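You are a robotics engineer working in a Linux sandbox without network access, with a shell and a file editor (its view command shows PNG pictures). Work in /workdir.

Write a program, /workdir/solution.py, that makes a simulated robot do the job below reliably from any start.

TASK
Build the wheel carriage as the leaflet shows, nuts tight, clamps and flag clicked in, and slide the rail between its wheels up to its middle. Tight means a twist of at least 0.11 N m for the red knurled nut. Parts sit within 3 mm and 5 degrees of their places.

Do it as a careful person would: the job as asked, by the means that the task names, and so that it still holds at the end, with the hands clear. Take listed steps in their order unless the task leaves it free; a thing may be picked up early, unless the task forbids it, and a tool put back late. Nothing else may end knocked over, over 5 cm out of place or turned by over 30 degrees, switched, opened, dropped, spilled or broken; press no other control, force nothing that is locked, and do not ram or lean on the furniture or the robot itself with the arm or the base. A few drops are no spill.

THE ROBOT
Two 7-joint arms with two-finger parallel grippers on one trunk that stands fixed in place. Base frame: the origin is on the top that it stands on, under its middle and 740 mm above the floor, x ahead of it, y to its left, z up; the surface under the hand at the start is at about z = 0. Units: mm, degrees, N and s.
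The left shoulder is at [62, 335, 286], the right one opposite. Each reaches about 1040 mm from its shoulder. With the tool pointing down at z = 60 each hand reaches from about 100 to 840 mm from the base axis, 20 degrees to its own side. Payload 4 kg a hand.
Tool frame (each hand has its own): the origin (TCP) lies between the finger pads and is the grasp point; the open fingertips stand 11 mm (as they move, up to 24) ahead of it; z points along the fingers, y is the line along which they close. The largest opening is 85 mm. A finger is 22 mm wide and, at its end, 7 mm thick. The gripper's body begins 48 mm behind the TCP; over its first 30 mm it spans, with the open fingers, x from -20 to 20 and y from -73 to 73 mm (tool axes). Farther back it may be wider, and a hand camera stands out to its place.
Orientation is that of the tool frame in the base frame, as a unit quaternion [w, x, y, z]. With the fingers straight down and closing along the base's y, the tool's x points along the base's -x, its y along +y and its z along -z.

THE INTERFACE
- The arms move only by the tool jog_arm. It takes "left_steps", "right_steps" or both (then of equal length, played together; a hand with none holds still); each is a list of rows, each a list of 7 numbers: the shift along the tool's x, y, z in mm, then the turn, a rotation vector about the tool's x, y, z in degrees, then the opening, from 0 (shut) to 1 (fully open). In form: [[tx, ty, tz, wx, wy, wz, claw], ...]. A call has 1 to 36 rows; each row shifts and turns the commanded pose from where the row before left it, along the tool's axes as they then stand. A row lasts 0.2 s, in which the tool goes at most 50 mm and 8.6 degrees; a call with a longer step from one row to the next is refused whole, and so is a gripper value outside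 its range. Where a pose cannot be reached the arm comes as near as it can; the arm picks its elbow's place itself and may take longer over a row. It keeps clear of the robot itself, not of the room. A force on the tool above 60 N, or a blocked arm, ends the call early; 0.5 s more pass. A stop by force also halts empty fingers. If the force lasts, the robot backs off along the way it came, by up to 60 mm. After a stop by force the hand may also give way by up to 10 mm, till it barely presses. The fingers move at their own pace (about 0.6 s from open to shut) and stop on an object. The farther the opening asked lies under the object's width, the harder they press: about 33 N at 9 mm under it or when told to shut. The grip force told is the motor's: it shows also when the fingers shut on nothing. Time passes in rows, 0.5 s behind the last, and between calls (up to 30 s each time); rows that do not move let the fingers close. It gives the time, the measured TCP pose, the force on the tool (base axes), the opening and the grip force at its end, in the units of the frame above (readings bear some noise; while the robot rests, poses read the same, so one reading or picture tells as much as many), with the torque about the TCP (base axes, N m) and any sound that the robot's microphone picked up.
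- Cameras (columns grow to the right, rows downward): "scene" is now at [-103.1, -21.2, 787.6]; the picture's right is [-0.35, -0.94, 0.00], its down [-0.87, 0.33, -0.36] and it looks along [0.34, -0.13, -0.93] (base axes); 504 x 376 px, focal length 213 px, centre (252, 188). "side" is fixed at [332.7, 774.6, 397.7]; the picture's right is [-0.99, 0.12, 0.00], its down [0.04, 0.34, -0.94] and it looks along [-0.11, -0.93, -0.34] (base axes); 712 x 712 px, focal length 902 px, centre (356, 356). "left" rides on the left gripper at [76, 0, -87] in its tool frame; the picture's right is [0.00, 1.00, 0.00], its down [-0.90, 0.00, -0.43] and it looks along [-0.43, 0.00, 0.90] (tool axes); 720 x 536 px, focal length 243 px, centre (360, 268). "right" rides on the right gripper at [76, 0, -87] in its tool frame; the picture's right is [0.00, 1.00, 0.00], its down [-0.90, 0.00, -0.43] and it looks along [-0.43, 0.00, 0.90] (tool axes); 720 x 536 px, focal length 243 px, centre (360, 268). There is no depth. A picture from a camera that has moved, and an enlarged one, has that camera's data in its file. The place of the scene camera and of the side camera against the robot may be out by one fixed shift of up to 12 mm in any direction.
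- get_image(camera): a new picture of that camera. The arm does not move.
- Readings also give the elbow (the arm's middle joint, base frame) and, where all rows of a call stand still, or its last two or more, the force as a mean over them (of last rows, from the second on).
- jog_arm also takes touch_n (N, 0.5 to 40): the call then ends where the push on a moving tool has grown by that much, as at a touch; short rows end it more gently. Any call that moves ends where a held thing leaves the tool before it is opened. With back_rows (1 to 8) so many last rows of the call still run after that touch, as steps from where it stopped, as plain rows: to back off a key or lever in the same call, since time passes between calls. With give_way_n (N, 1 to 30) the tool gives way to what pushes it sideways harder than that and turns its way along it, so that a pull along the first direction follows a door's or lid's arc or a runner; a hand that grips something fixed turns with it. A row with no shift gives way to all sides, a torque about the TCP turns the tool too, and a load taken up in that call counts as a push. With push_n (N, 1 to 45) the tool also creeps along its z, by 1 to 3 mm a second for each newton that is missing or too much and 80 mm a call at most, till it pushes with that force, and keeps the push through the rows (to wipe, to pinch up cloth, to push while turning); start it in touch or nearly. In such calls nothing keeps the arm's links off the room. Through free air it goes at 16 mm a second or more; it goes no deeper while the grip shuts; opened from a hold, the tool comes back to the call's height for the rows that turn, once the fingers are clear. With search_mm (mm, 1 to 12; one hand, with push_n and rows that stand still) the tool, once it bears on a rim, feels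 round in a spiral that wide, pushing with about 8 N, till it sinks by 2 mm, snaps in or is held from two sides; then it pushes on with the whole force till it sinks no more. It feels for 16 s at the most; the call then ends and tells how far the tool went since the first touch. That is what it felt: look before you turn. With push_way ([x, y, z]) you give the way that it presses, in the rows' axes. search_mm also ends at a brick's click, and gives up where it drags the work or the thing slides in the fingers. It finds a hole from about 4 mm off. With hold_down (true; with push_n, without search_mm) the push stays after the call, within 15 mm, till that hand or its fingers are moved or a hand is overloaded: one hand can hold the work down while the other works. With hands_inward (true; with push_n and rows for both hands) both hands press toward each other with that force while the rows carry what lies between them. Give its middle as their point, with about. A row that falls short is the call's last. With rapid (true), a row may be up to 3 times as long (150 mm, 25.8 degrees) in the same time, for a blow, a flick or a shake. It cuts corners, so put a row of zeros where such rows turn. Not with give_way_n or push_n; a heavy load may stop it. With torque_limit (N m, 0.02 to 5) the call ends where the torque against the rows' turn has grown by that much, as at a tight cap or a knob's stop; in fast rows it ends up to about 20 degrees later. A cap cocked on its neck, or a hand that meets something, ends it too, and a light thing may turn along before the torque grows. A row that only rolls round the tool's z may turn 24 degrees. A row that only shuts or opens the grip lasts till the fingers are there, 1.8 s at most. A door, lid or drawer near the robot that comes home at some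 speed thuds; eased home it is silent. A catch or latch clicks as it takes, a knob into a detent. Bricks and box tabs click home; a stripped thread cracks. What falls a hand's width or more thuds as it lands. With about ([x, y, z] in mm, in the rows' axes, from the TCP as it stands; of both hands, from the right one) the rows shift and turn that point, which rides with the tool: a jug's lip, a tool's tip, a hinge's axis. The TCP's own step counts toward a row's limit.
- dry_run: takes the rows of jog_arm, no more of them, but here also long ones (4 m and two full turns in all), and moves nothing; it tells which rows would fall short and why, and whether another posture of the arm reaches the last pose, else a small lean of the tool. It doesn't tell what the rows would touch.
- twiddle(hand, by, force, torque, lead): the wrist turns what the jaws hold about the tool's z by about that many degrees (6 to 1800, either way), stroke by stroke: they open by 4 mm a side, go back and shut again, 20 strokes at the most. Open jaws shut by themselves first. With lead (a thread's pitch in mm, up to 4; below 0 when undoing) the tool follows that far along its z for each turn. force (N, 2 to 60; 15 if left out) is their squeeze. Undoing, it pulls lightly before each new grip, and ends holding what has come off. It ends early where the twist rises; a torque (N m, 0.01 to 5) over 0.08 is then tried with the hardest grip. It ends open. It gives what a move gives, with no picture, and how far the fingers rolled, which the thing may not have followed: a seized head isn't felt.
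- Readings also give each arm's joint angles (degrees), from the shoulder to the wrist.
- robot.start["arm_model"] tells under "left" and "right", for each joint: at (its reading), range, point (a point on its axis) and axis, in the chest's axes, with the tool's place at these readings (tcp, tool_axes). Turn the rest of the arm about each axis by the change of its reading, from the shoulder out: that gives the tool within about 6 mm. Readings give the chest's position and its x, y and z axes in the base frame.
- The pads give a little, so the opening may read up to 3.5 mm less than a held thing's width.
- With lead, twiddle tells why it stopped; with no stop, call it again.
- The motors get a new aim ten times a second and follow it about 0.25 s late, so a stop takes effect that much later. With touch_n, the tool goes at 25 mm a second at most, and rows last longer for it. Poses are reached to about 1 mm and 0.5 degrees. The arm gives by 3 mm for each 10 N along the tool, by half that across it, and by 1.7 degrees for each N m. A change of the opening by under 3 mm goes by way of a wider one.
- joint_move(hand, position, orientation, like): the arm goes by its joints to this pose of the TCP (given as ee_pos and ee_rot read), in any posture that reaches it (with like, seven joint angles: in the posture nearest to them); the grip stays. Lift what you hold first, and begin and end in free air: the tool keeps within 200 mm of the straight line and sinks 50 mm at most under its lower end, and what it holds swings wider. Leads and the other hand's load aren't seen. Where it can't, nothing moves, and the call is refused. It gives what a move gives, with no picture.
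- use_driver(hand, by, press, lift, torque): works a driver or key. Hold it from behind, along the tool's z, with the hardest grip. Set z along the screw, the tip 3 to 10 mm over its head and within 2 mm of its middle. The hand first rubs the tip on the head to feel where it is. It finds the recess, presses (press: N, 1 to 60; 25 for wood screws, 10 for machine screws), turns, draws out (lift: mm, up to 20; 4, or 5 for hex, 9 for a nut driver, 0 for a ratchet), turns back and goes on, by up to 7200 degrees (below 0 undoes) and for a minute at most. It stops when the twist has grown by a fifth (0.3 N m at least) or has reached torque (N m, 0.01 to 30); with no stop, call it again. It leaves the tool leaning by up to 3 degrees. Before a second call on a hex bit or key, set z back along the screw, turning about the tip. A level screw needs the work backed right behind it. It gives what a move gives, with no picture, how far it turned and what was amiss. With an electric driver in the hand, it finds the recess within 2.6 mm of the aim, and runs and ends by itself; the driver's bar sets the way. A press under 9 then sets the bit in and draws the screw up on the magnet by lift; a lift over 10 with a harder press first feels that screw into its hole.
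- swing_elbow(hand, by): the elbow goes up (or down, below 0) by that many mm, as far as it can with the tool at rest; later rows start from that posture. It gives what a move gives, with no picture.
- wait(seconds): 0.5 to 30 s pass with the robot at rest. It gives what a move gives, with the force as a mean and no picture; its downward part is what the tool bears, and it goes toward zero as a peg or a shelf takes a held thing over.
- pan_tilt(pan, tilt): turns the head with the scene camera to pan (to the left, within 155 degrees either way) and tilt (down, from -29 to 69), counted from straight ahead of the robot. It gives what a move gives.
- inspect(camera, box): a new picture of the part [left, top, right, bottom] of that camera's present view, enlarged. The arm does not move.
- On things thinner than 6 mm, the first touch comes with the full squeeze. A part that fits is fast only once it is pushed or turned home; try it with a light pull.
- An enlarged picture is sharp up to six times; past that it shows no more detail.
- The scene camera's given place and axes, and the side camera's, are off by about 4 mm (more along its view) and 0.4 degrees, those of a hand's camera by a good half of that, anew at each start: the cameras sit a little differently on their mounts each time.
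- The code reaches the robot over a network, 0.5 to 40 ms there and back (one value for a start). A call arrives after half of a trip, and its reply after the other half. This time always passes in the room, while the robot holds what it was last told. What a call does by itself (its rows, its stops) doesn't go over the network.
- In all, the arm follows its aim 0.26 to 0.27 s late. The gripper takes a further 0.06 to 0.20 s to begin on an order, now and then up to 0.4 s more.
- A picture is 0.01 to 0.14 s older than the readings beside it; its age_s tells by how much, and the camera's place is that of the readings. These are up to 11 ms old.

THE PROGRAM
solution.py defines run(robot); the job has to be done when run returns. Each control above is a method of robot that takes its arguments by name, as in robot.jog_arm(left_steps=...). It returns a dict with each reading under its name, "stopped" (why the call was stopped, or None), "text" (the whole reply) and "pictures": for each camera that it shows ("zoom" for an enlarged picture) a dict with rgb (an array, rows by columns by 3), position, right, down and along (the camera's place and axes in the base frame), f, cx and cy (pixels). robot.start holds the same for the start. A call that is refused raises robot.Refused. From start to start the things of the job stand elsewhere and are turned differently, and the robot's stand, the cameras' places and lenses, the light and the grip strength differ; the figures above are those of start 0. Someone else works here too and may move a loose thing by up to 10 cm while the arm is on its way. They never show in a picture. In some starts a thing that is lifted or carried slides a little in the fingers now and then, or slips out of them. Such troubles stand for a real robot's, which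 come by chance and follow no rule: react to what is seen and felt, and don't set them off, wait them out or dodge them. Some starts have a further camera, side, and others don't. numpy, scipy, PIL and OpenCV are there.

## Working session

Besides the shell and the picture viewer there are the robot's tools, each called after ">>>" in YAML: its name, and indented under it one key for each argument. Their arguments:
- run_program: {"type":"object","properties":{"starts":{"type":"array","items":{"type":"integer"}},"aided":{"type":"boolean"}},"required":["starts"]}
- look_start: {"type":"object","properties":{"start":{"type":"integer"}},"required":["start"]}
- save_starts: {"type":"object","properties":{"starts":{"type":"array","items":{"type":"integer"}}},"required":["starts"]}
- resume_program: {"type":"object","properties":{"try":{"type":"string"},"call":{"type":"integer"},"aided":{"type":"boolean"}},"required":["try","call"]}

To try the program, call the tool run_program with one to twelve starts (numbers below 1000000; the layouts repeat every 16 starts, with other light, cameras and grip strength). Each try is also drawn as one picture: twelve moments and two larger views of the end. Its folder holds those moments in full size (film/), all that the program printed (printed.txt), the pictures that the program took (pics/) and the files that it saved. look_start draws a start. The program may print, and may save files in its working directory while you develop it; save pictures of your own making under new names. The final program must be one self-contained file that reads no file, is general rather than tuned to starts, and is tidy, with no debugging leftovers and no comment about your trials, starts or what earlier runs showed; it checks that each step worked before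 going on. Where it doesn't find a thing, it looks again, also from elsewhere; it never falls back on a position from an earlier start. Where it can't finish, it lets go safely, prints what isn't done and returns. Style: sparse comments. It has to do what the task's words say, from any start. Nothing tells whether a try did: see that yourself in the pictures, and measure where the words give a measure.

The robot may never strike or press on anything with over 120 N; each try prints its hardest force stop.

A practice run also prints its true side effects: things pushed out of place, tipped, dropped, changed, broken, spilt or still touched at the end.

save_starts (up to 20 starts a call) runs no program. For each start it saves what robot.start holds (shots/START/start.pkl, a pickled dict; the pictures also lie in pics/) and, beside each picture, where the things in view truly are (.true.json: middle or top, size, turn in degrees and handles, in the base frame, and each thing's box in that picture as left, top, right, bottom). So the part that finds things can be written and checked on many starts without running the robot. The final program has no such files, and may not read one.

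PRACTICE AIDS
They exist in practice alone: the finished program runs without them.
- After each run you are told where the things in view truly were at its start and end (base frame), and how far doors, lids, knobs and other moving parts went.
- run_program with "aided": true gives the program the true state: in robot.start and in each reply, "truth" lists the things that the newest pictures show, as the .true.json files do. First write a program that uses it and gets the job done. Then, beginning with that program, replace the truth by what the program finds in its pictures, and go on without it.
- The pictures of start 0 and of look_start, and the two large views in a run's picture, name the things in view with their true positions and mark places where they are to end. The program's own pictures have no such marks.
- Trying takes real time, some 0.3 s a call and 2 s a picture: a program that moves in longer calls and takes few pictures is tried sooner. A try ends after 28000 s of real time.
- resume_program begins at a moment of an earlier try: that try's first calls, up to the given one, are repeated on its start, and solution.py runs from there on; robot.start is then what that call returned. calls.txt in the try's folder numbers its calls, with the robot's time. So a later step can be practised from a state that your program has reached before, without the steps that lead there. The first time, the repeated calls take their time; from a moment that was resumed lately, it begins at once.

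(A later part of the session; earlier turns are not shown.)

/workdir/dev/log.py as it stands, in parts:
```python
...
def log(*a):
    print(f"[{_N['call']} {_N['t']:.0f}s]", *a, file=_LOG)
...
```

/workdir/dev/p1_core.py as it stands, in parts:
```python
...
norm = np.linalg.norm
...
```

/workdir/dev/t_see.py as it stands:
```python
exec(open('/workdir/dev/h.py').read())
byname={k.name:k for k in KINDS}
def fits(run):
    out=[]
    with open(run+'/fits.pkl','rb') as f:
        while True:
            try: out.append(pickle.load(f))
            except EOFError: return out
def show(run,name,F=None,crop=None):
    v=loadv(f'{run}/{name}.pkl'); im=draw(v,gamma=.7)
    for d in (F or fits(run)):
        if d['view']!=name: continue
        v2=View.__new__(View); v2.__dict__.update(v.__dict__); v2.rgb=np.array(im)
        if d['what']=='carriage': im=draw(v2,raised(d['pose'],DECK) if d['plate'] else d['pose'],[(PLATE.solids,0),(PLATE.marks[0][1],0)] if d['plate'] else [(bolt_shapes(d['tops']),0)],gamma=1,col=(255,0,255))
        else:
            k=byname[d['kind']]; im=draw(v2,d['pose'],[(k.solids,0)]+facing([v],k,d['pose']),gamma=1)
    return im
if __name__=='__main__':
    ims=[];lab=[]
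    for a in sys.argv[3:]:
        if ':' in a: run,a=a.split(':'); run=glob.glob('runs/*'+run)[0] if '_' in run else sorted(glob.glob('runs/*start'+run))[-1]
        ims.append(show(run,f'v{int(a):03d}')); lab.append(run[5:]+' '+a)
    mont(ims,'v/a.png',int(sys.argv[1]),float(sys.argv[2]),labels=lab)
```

```bash
cd /workdir; grep -v "scan\|jump\|dry" runs/029_start79/log.txt | sed -n '/===== thread hex/,+16p' | cut -c1-260; echo; grep -v "scan\|jump\|dry" runs/029_start65/log.txt | sed -n '/===== thread round spacer 1/,$p' | grep -v " go " | cut -c1-240 | head -120
```

```text
[62 89s] ===== thread hex spacer 0 real 81
[64 92s] go left [262.6 302.9  93. ] yaw 30 swing 12 True off [ 0.7  0.4 -0.9] J [ 12  20   6 137  -3  36 -34]
[65 92s] examine v017 True spacer [243.9 304.8   5. ] tilt 0 yaw 36 sc 2.62
[67 96s] go left [100.  556.5 400. ] yaw 80 swing 0 True off [0.1 0.1 0.1] J [-13 -21  43 100  14  95 -25]
[72 106s] go right [243.9 304.8  72.5] yaw 126 swing 0 True off [-0.2  0.2 -0.4] J [ 67  62 -20  49  18  71  43]
[72 106s] best right price 3.2 [243.9 304.8  25.5] yaw 126 swing 0 open 26 of 35
[76 112s] picked v018 hex spacer w 12.1 12.1 hold [-1.   0.  20.9] r [ 0.1  0.1 90. ]
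[79 114s] go right [306.3 202.2 113.9] yaw 135 swing 0 True off [-0.2  0.3 -0.2] J [ 54  50 -23  70  20  64  57]
[79 114s] best right price 0.0 [306.3 202.2  41.9] yaw 135 swing 0 open None of 5
[81 116s] hold v019 moved [ 0.  -0.1  0. ] 0.0deg w 12.1 shares [0.71] pres 0.93
[81 116s] carriage v019 [-0.3  0.1] -0.2deg [1.0]
[82 118s] lower to 67.0 f6: +-0.3 side [-1.1 -0.1] F [-0.7 -0.1 -0.4] 
[83 119s] lower to 67.0 f6: +0.0 side [-1.   0.1] F [-0.2  0.2 -0.6] 
[85 121s] lower to 58.0 f6: +0.1 side [-0.1 -0.1] F [-0.1 -0.4 -0.5] 
[86 124s] TROUBLE the hex spacer slipped out of the fingers
[86 124s] BACK OFF
[90 131s] go right [279.2 245.3 230. ] yaw 150 swing 0 True off [-1.   0.2 -1.6] J [ 59  49 -28  50  21  85  70]

[102 149s] ===== thread round spacer 1 real 127
[105 151s] examine v021 True spacer [236.4 154.8   5. ] tilt 0 yaw 0 sc 2.48
[108 154s] best left price 3.3 [236.4 154.8  25.5] yaw 60 swing 0 open 25.7 of 227
[112 160s] picked v022 round spacer w 12.0 12.0 hold [-0.7  0.  19.5] r [0.  0.1 0. ]
[115 165s] best left price 1.8 [316.8  38.   40.5] yaw -60 swing 0 open None of 9
[117 166s] hold v023 moved [ 0.1  0.  -0. ] 0.0deg w 12.0 shares [0.56] pres -0.06
[117 166s] carriage v023 [-0.5 -0. ] 0.3deg [0.99]
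[118 168s] lower to 67.0 f6: +-0.5 side [-0.9  0.2] F [-0.5  0.3  0.7] 
[119 169s] lower to 67.0 f6: +-0.2 side [-0.7 -0. ] F [-0.1  0.6 -0.5] 
[121 172s] lower to 58.0 f6: +1.5 side [0.2 0.6] F [-0.6 -1.3 -0.9] 
[122 175s] lower to 13.0 f7: +2.8 side [ 0.6 -0.2] F [-1.3  0.7  5.6] 
[124 179s] ===== thread round spacer 2 real 153
[127 181s] examine v024 True spacer [394.3 139.8   5. ] tilt 0 yaw 0 sc 2.50
[130 183s] best left price 1.8 [394.3 139.8  25.5] yaw -60 swing 0 open 25.7 of 132
[134 189s] picked v025 round spacer w 11.9 11.9 hold [-0.6  0.  21.7] r [-0.  -0.2 -0. ]
[136 192s] jog_arm stopped in row 9 (left hand): the held thing left the tool; the commanded pose is now the measured one
[136 192s] TROUBLE the left arm was stopped on its way: stopped in row 9 (left hand): the held thing left the tool; the commanded pose is now the measured one
[136 192s] BACK OFF
[137 193s] TROUBLE the round spacer slipped out of the fingers
[140 195s] examine v026 True spacer [342.6 237.    5. ] tilt 0 yaw 0 sc 2.35
[143 197s] best left price 1.8 [342.6 237.   25.5] yaw -60 swing 0 open 25.7 of 125
[147 203s] picked v027 round spacer w 12.0 12.0 hold [-1.  -0.  22.1] r [0.  0.3 0. ]
[150 206s] best left price 0.0 [316.8  82.3  43.1] yaw -60 swing 0 open None of 22
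[152 207s] hold v028 moved [ 0.2 -0.1  0. ] 0.0deg w 12.0 shares [0.72] pres 0.45
[152 207s] carriage v028 [0.1 0.4] -0.3deg [0.72]
[153 210s] lower to 67.0 f6: +-0.9 side [1.2 1.8] F [-0.4 -0.5 -0.4] 
[154 210s] lower to 67.0 f6: +-1.0 side [0.3 0.3] F [ 0.  -0.5 -0.2] 
[156 213s] lower to 58.0 f6: +0.4 side [0.9 0.2] F [-0.4 -0.4 -0.1] 
[157 216s] lower to 13.0 f7: +2.9 side [0.1 0.2] F [-0.5  0.5  4.8] 
[159 219s] ===== thread guide wheel 0 real 190
[162 222s] examine v029 True wheel [269.3 217.9   5. ] tilt 0 yaw 0 sc 2.60
[165 224s] best left price 2.2 [267.9 220.4  26.8] yaw -60 swing 11 open 38 of 139
[169 230s] picked v030 guide wheel w 23.9 23.9 hold [ 7.8  0.  20.6] r [-0.  11.3 -0. ]
[172 233s] best left price 0.0 [273.1  64.1  52.7] yaw -60 swing 11 open None of 23
[174 234s] hold v031 moved [-0.  -0.2 -0. ] 0.0deg w 23.9 shares [0.93] pres 0.82
[174 234s] carriage v031 [0.1 0. ] -0.1deg [0.73]
[175 236s] lower to 67.0 f6: +0.1 side [-0.7  1.1] F [-0.8 -0.3 -0.3] 
[176 237s] lower to 67.0 f6: +0.3 side [-0.6  0.9] F [-0.6 -0.7 -0.1] 
[178 240s] lower to 58.0 f6: +5.5 side [1.2 0.5] F [ 0.4 -0.7 -0.4] STOP
[179 241s] caught v031 False []
[181 243s] hold v032 moved [ 0. -0. -0.] 0.0deg w 23.9 shares [0.92] pres 0.84
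[181 243s] carriage v032 [-0.4  0.1] -0.0deg [0.74]
[182 245s] lower to 67.0 f6: +-1.1 side [1.2 0.3] F [-0.2  0.7  0.2] 
[183 246s] lower to 67.0 f6: +-1.0 side [1.3 0.3] F [-0.2  0.1 -0.1] 
[185 248s] lower to 58.0 f6: +4.8 side [ 0.6 -0.1] F [-0.6  0.  -0.2] STOP
[186 250s] caught v032 False []
[187 250s] lower to 67.0 f6: +0.3 side [-0.   0.4] F [-0.3  0.1  0. ] 
[188 252s] lower to 67.0 f6: +0.4 side [-0.   0.4] F [-0.2 -0.9  0.3] 
[190 254s] lower to 58.0 f6: +5.1 side [ 0.  -0.3] F [-3.3  0.2  2.1] STOP
[191 255s] caught v032 False []
[192 256s] lower to 67.0 f6: +0.2 side [0.4 0.4] F [ 0.1 -0.4  0.7] 
[193 257s] lower to 67.0 f6: +-0.3 side [-0.4 -0.6] F [ 0.  -0.3 -0.5] 
[195 260s] lower to 58.0 f6: +-1.1 side [-0.5  0.3] F [ 1.2  0.7 -0.1] 
[196 262s] lower to 23.0 f7: +3.1 side [-0.3 -0.6] F [-0.2  0.8  0.9] STOP
[198 265s] ===== thread guide wheel 1 real 228
[201 268s] examine v033 True wheel [449.1 208.2   5. ] tilt 0 yaw 0 sc 2.59
[204 270s] best left price 0.2 [449.1 208.2  25.1] yaw -60 swing 0 open 38 of 44
[208 276s] picked v034 guide wheel w 24.0 24.0 hold [-0.3  0.  20.6] r [0.  0.1 0. ]
[210 278s] jog_arm stopped in row 10 (left hand): the held thing left the tool; the commanded pose is now the measured one
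[210 278s] TROUBLE the left arm was stopped on its way: stopped in row 10 (left hand): the held thing left the tool; the commanded pose is now the measured one
[210 278s] BACK OFF
[211 280s] TROUBLE the guide wheel slipped out of the fingers
[214 283s] examine v035 True wheel [202.6 322.6   5. ] tilt 0 yaw 0 sc 2.63
[225 306s] best right price 2.9 [202.6 322.6  25.1] yaw 0 swing 0 open 38 of 89
[229 313s] picked v036 guide wheel w 24.0 24.0 hold [-1.6 -0.  20.3] r [0.  0.1 0. ]
[231 316s] jog_arm heard: thud | stopped in row 15 (right hand): the held thing left the tool; the commanded pose is now the measured one
[231 316s] TROUBLE the right arm was stopped on its way: stopped in row 15 (right hand): the held thing left the tool; the commanded pose is now the measured one
[231 316s] BACK OFF
[232 317s] TROUBLE the guide wheel slipped out of the fingers
[238 323s] examine v038 True wheel [432.8 183.7   5. ] tilt 0 yaw 0 sc 2.58
[241 324s] best right price 0.2 [432.8 183.7  25.1] yaw 0 swing 0 open 38 of 26
[245 330s] picked v039 guide wheel w 24.1 24.1 hold [ 0.  -0.  20.4] r [-0.  -0.1  0. ]
[248 334s] best right price 0.0 [316.4  38.4  51.4] yaw -0 swing 0 open None of 22
[250 335s] hold v040 moved [-0.1  0.1  0. ] 0.0deg w 24.1 shares [0.61] pres 0.61
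[250 335s] carriage v040 [ 0.6 -1.2] 0.0deg [0.88]
[251 337s] lower to 67.0 f6: +-1.3 side [0.4 0.4] F [-1.2  0.3  0.3] 
[252 338s] lower to 67.0 f6: +-0.3 side [0.4 0.7] F [-0.9  0.4 -0.2] 
[254 340s] lower to 58.0 f6: +0.8 side [-0.1  0.7] F [ 0.2 -0.3  0.8] 
[255 343s] lower to 23.0 f7: +3.0 side [-0.6  0.3] F [ 2.3 -0.4  3.6] 
[257 346s] ===== thread guide wheel 2 real 288
[263 352s] examine v042 False wheel [ 436.3 -184.9    5. ] tilt 0 yaw 0 sc 1.96
[304 408s] examine v053 True wheel [ 437.1 -184.     4.9] tilt 5 yaw 0 sc 2.01
[307 415s] best right price 1.3 [ 436.7 -181.9   26.6] yaw -60 swing 5 open 38 of 130
[309 418s] TROUBLE the guide wheel is not between the fingers
[309 418s] BACK OFF
[314 426s] examine v055 False wheel [ 437.1 -184.     4.9] tilt 5 yaw 0 sc 2.01
[357 482s] examine v067 True wheel [ 437.8 -184.8    6.7] tilt 6 yaw 0 sc 2.06
[362 492s] best right price 0.8 [ 439.7 -185.7   27.1] yaw -120 swing 6 open 38 of 92
[364 495s] TROUBLE the guide wheel is not between the fingers
[364 495s] BACK OFF
[376 517s] examine v070 False wheel [ 437.  -183.7    5. ] tilt 0 yaw 0 sc 1.96
[392 538s] examine v075 True wheel [ 437.4 -185.     5. ] tilt 8 yaw -0 sc 2.02
[397 551s] best right price 1.8 [ 439. -182.   28.] yaw -75 swing 8 open 38 of 167
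[399 554s] TROUBLE the guide wheel is not between the fingers
[399 554s] BACK OFF
[404 562s] examine v077 False wheel [ 437.4 -185.     5. ] tilt 8 yaw -0 sc 2.02
[445 616s] examine v088 True wheel [ 437.6 -184.9    4.9] tilt 6 yaw -0 sc 2.02
[448 623s] best right price 1.5 [ 439.9 -183.8   27.5] yaw -90 swing 6 open 38 of 142
[450 626s] TROUBLE the guide wheel is not between the fingers
[450 626s] BACK OFF
[462 647s] examine v091 False wheel [ 435.9 -185.6    5. ] tilt 0 yaw 0 sc 1.99
[481 673s] examine v096 True wheel [ 437.4 -185.3    4.5] tilt 12 yaw -1 sc 1.98
[484 677s] best right price 2.2 [ 438.5 -189.    28.9] yaw -120 swing 12 open 38 of 92
[486 681s] TROUBLE the guide wheel is not between the fingers
[486 681s] BACK OFF
[498 702s] examine v099 True wheel [ 437.3 -185.2    5.4] tilt 11 yaw -0 sc 1.96
[501 709s] best right price 1.7 [ 439.8 -187.8   28.5] yaw 90 swing 11 open 38 of 122
[505 715s] TROUBLE the fingers did not close on the guide wheel as they should
[505 715s] ===== g real 562
[505 715s] BACK OFF
[507 721s] ===== park real 565
```

```bash
cd /workdir && grep -v "jump\|dry" runs/029_start65/log.txt | sed -n '/===== thread guide wheel 2/,+60p' | grep -v " go " | cut -c1-140; python3 dev/t_see.py 3 0.7 65:37 41 42 43 53 54
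```

```text
[257 346s] ===== thread guide wheel 2 real 288
[263 352s] examine v042 False wheel [ 436.3 -184.9    5. ] tilt 0 yaw 0 sc 1.96
[266 355s] scan v043 [1, 1, 0, 3, 2, 0, 3, 0]
[269 357s] scan v044 [1, 1, 0, 3, 2, 0, 3, 0]
[272 361s] scan v045 [1, 1, 0, 3, 2, 0, 3, 0]
[275 364s] scan v046 [1, 1, 0, 3, 2, 0, 3, 0]
[282 378s] scan v047 [1, 1, 0, 3, 2, 0, 3, 0]
[285 381s] scan v048 [1, 1, 0, 3, 2, 0, 3, 0]
[288 384s] scan v049 [1, 1, 0, 3, 2, 0, 3, 0]
[291 387s] scan v050 [1, 1, 0, 3, 2, 0, 3, 0]
[294 391s] scan v051 [1, 1, 1, 3, 2, 0, 2, 0]
[304 408s] examine v053 True wheel [ 437.1 -184.     4.9] tilt 5 yaw 0 sc 2.01
[307 415s] best right price 1.3 [ 436.7 -181.9   26.6] yaw -60 swing 5 open 38 of 130
[309 418s] TROUBLE the guide wheel is not between the fingers
[309 418s] BACK OFF
[314 426s] examine v055 False wheel [ 437.1 -184.     4.9] tilt 5 yaw 0 sc 2.01
[317 428s] scan v056 [1, 1, 0, 3, 2, 0, 3, 0]
[320 430s] scan v057 [1, 1, 0, 3, 2, 0, 3, 0]
[323 434s] scan v058 [1, 1, 0, 3, 2, 0, 3, 0]
[326 437s] scan v059 [1, 1, 0, 3, 2, 0, 3, 0]
[330 446s] scan v060 [1, 1, 0, 3, 2, 0, 3, 0]
[335 452s] scan v061 [1, 1, 0, 3, 2, 0, 3, 0]
[338 455s] scan v062 [1, 1, 0, 3, 2, 0, 3, 0]
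[341 459s] scan v063 [1, 1, 0, 3, 2, 0, 3, 0]
[344 462s] scan v064 [1, 1, 0, 3, 2, 0, 3, 0]
[347 466s] scan v065 [1, 1, 1, 3, 2, 0, 2, 0]
[357 482s] examine v067 True wheel [ 437.8 -184.8    6.7] tilt 6 yaw 0 sc 2.06
[362 492s] best right price 0.8 [ 439.7 -185.7   27.1] yaw -120 swing 6 open 38 of 92
[364 495s] TROUBLE the guide wheel is not between the fingers
[364 495s] BACK OFF
[376 517s] examine v070 False wheel [ 437.  -183.7    5. ] tilt 0 yaw 0 sc 1.96
```

View /workdir/v/a.png

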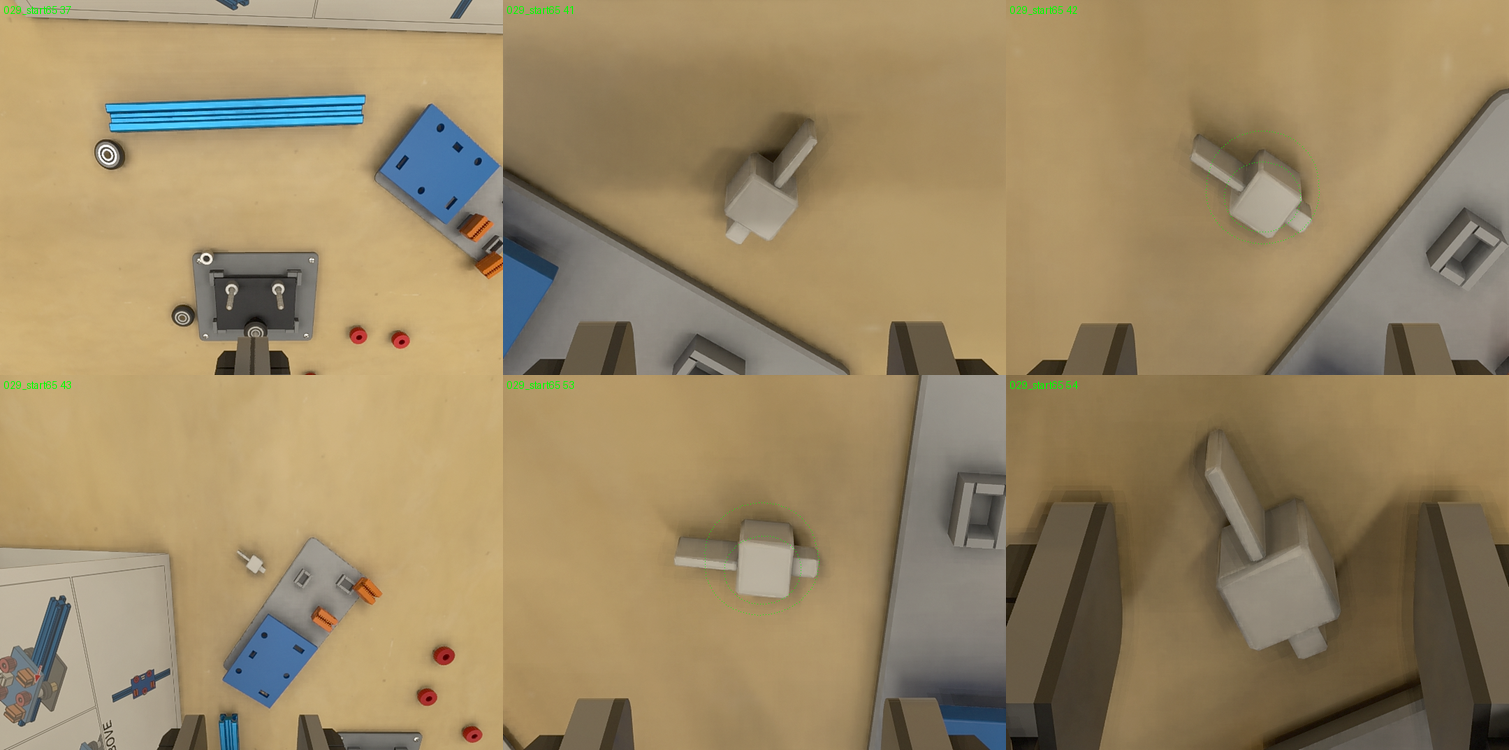

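View /workdir/runs/029_start65/film.png

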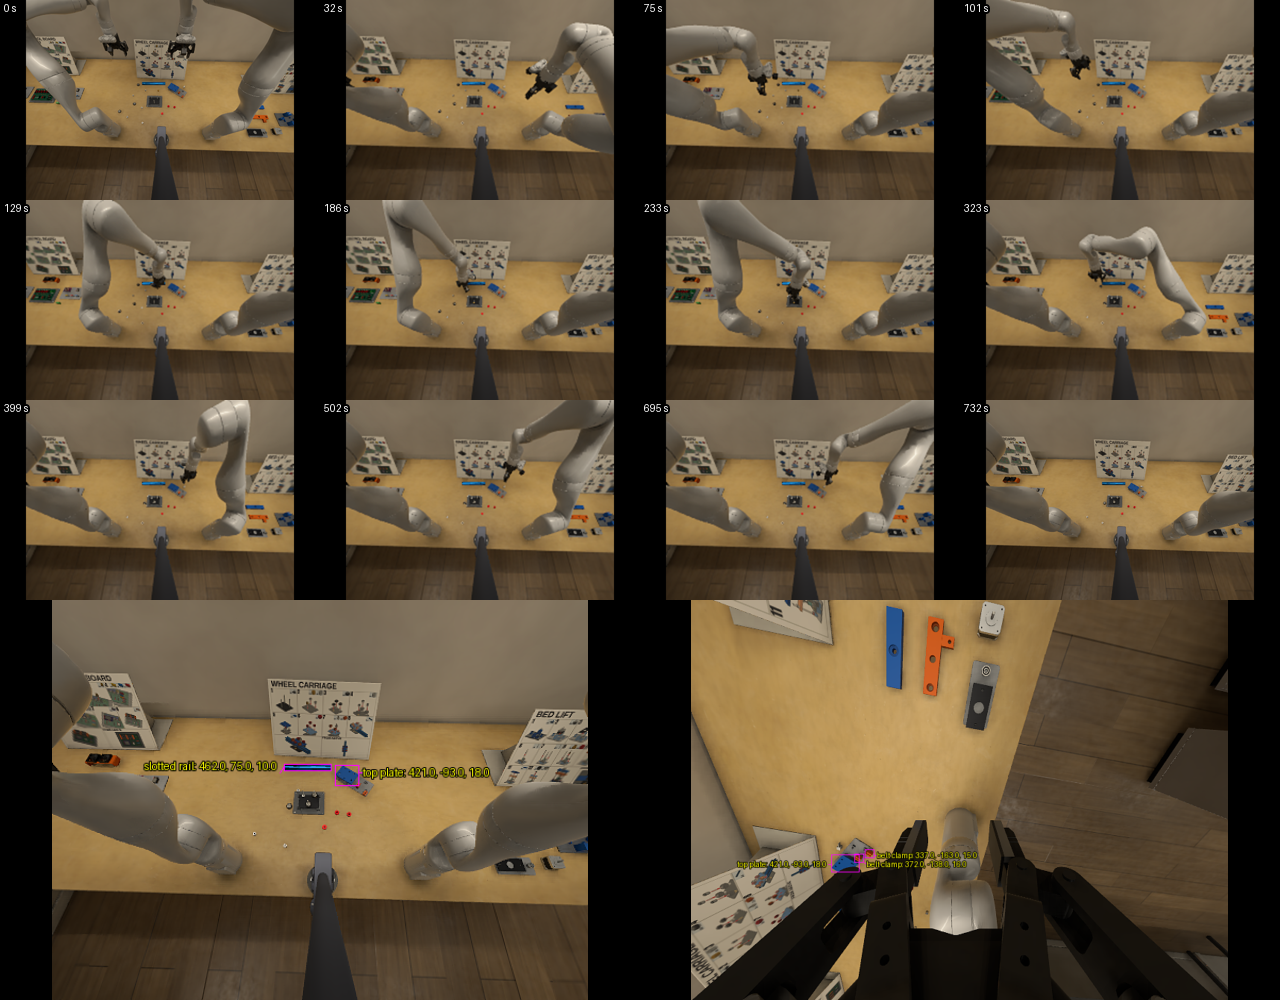

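```bash
cd /workdir && grep -B8 -A8 "slipped" runs/026_start54/log.txt | grep -v "scan\|dry" | cut -c1-200; cat > /tmp/b.py <<'EOF'
import re,glob,numpy as np
for run in sorted(glob.glob('/workdir/runs/02[069]_start*')):
    out=[];miss=0
    for l in open(run+'/log.txt'):
        if m:=re.search(r'(\d+)s\] picked v\d+ (.*?) w',l): t0,k=int(m[1]),m[2].split()[-1]
        if (m:=re.search(r'(\d+)s\] hold (v\d+) moved \[(.*?)\] ([\d.]+)deg',l)) and np.linalg.norm(np.array(m[3].split(),float))>1.2: out.append(f"{k} {m[2]} +{int(m[1])-t0}s [{' '.join(m[3].split())}] {m[4]}")
        if m:=re.search(r'(\d+)s\] TROUBLE.*slipped',l): out.append(f"SLIP {k} +{int(m[1])-t0}s")
        if re.search(r'lower to 58.0 f6: \+[3-9]',l): miss+=1
    print(run[-11:],'misses',miss,'|',' | '.join(out))
EOF
python3 /tmp/b.py; grep -h "see rail" runs/029*/log.txt | cut -c1-130; grep -B14 -A14 "not tight" runs/029_start75/log.txt | cut -c1-220
```

```text
[79 119s] lower to 67.0 f6: +-0.1 side [-0.2  0.3] F [ 0.  -0.2  0.6] 
[81 122s] lower to 58.0 f6: +-0.8 side [ 0.6 -0.2] F [-0.6 -0.5  0.5] 
[82 125s] lower to 13.0 f7: +2.9 side [ 0.6 -0.8] F [-0.2 -1.3  3.2] 
[84 128s] ===== thread round spacer 1 real 111
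[86 131s] go left [ 432.  -255.2   95. ] yaw -150 swing 0 True off [-0.1 -1.1  0.3] J [ 52  68 -24  33  23  82  85]
[87 131s] examine v020 True spacer [ 431.1 -253.9    5. ] tilt 0 yaw 0 sc 2.52
[90 132s] go left [ 431.1 -253.9   72.5] yaw -150 swing 0 True off [ 0.7 -1.2  0.8] J [ 51  69 -24  35  23  79  85]
[90 132s] best left price 1.7 [ 431.1 -253.9   25.5] yaw -150 swing 0 open 25.7 of 68
[94 138s] TROUBLE the round spacer slipped out of the fingers
[94 138s] BACK OFF
[98 144s] go left [ 441.3 -167.   230. ] yaw -120 swing 0 True off [ 1.2 -1.4  0.3] J [ 45  50 -21  46  16  86  60]
[101 147s] go left [ 424.1 -241.6   93. ] yaw -120 swing 12 True off [-1.2 -0.6  1.3] J [ 49  54 -19  64  20  52  50]
[102 147s] examine v023 True spacer [ 433.4 -256.4    5. ] tilt 0 yaw 0 sc 2.53
[105 149s] go left [ 433.4 -256.4   72.5] yaw -120 swing 0 True off [ 0.4 -0.3  0.5] J [ 53  68 -16  34  15  78  58]
[105 149s] best left price 1.9 [ 433.4 -256.4   25.5] yaw -120 swing 0 open 25.7 of 68
[109 155s] picked v024 round spacer w 12.0 12.0 hold [ 0.  -0.  21.1] r [-0.  -0.1 -0. ]
020_start33 misses 10 | rail v089 +4s [-0.1 1.4 -3.] 0.3
020_start41 misses 3 | flag v072 +15s [0.4 -1.2 -0.] 0.0 | rail v083 +12s [0.1 0.8 -3.9] 0.8
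020_start43 misses 25 | clamp v083 +14s [0.1 -1.2 1.5] 5.5
020_start44 misses 59 | 
026_start50 misses 24 | 
026_start53 misses 0 | 
026_start54 misses 3 | SLIP spacer +26s
026_start57 misses 4 | nut v050 +5s [0.1 -2.8 -0.] 0.0
026_start58 misses 0 | nut v054 +4s [-0. -0. 3.] 1.4
026_start60 misses 17 | nut v056 +4s [-0.1 -0.1 1.9] 1.3
026_start61 misses 0 | nut v060 +19s [0. -2.2 0.] 0.0
026_start62 misses 30 | nut v056 +4s [-0.1 -1.3 0.] 0.0
029_start64 misses 0 | 
029_start65 misses 3 | SLIP spacer +4s | SLIP guide +4s | SLIP guide +4s
029_start67 misses 2 | guide v035 +5s [0.2 -0.1 -2.7] 0.9
029_start68 misses 0 | 
029_start71 misses 3 | spacer v020 +7s [0. -1.5 0.] 0.0 | nut v062 +4s [0.1 -1.2 0.] 0.0
029_start72 misses 1 | nut v060 +3s [-0.1 0.3 1.9] 0.5
029_start75 misses 4 | 
029_start79 misses 0 | SLIP spacer +12s
[533 1242s] see rail v078 [ 1.9  0.1 29.2] [ 0.  -0.9  1. ] [0.49, 0.49, 0.49] C-jig [-0.8  0.6] -0.1
[564 1299s] see rail v081 [ 0.6 -0.3 29. ] [ 0.1 -4.4  1.8] [0.5, 0.5, 0.5] C-jig [-1.   0.5] 0.0
[595 1357s] see rail v084 [-0.7 -0.3 29.8] [ 0.  -1.3  1.4] [0.47, 0.47, 0.47] C-jig [-1.1  0.7] 0.0
[564 1320s] see rail v085 [-0.1  0.8 30.1] [-0.   0.7 -1.1] [0.52, 0.52, 0.52] C-jig [-1.2 -0.1] 0.3
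[488 1124s] see rail v079 [-1.1 -0.1 29.5] [-0.   0.4 -0.8] [0.54, 0.54, 0.54] C-jig [0.4 0.5] 0.1
[514 1160s] see rail v081 [-1.3  0.4 29.8] [-0.1  1.1 -1.5] [0.51, 0.51, 0.51] C-jig [0.8 0.3] 0.2
[531 1220s] see rail v084 [ 0.9  0.5 29.4] [ 0.  -4.4  1.2] [0.47, 0.47, 0.47] C-jig [-1.  -0.1] 0.3
[562 1279s] see rail v087 [ 0.7  0.5 29.6] [ 0.  -0.8  0.6] [0.53, 0.53, 0.53] C-jig [-0.9  0.2] 0.2
[601 1292s] see rail v092 [ 0.7  0.4 30. ] [ 0.  -0.4 -0.6] [0.53, 0.53, 0.54] C-jig [-0.1  0.5] 1.0
[331 420s] go left [197.2 -93.1  73.8] yaw -90 swing 0 True off [-0.5 -0.6 -0.8] J [ 58  38 -21 104  20  41   0]
[331 420s] best left price 0.1 [197.2 -93.1  26.8] yaw -90 swing 0 open 32 of 22
[335 426s] picked v051 red knurled nut w 18.0 18.0 hold [-1.1 -0.  20.7] r [0. 0. 0.]
[338 428s] go left [224.7  10.2 114.7] yaw -89 swing 0 True off [-1.  -1.1  0.4] J [ 45  26 -24 117  16  40  10]
[338 428s] best left price 0.0 [224.7  10.2  78.7] yaw -89 swing 0 open None of 22
[340 430s] hold v052 moved [ 0.  -0.2 -0. ] 0.0deg w 18.0 shares [0.86] pres 0.90
[340 430s] carriage v052 [ 0.3 -0.6] 0.2deg [0.84]
[341 432s] lower to 67.0 f6: +-0.6 side [-0.4 -0.7] F [ 0.2 -0.1 -0.4] 
[342 432s] lower to 67.0 f6: +-0.4 side [-0.3 -0.8] F [-0.2  0.1  0. ] 
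[344 435s] lower to 58.0 f6: +0.9 side [0.6 0.7] F [-0.2  1.   0.1] 
[345 436s] lower to 49.0 f7: +8.0 side [0.  0.9] F [-0.2 -0.4  0.8] STOP
[350 501s] twiddle fingers rolled: 920.0 | strokes: 6
[351 571s] twiddle fingers rolled: 900.0 | strokes: 6
[352 610s] twiddle fingers rolled: 322.0 | strokes: 4 | stopped: the twist at the wrist rose to the torque asked for
[355 612s] TROUBLE the nut is not tight on the plate
[355 612s] BACK OFF
[357 614s] BACK OFF
[361 621s] jump left True [ 14.  31. -69. 112.  33.  60. 111.] [ 63.  15.   2. 113.  -1.  52. 147.]
[364 623s] go left [224.1  11.  122.6] yaw 166 swing 0 True off [ 0.2 -0.   0.6] J [ 65  22   3 118  -2  40 134]
[364 623s] best left price 0.3 [224.1  11.   82.6] yaw 166 swing 0 open 27 of 22
[366 624s] carriage v055 [0.1 0.6] -0.7deg [0.9]
[369 638s] twiddle fingers rolled: 2.0 | strokes: 2 | stopped: the twist at the wrist rose to the torque asked for
[372 641s] ===== screw_on 1 real 707
[374 643s] go left [126.3 -76.   96. ] yaw 180 swing 0 True off [-1.2 -0.  -0.4] J [ 85  30   6 110  -4  40 103]
[375 643s] examine v058 True nut [126.9 -76.9   6. ] tilt 0 yaw 0 sc 2.47
[378 645s] go left [126.9 -76.9  73.8] yaw 180 swing 0 True off [ 0.1 -0.4 -0.4] J [ 84  33   5 111  -4  36 104]
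[378 645s] best left price 0.1 [126.9 -76.9  26.8] yaw 180 swing 0 open 32 of 22
[382 651s] picked v059 red knurled nut w 18.1 18.1 hold [-0.1  0.  20.3] r [ 0.   0.1 -0. ]
[385 654s] go left [266.4 -10.8 114.3] yaw -180 swing 0 True off [-0.5  1.5 -0.7] J [ 62  27   5 112  -4  41 125]
```

```bash
cd /workdir && wc -l dev/p*.py && cat mk.sh
```

```text
  311 dev/p1_core.py
  241 dev/p2_arm.py
   92 dev/p3_room.py
  234 dev/p4_things.py
  230 dev/p5_cell.py
  303 dev/p6_handling.py
  352 dev/p7_build.py
 1763 total
#!/bin/bash
cd /workdir; cat dev/p[0-9]_*.py "$@" > solution.py; python3 -c "import ast;ast.parse(open('solution.py').read())"
```

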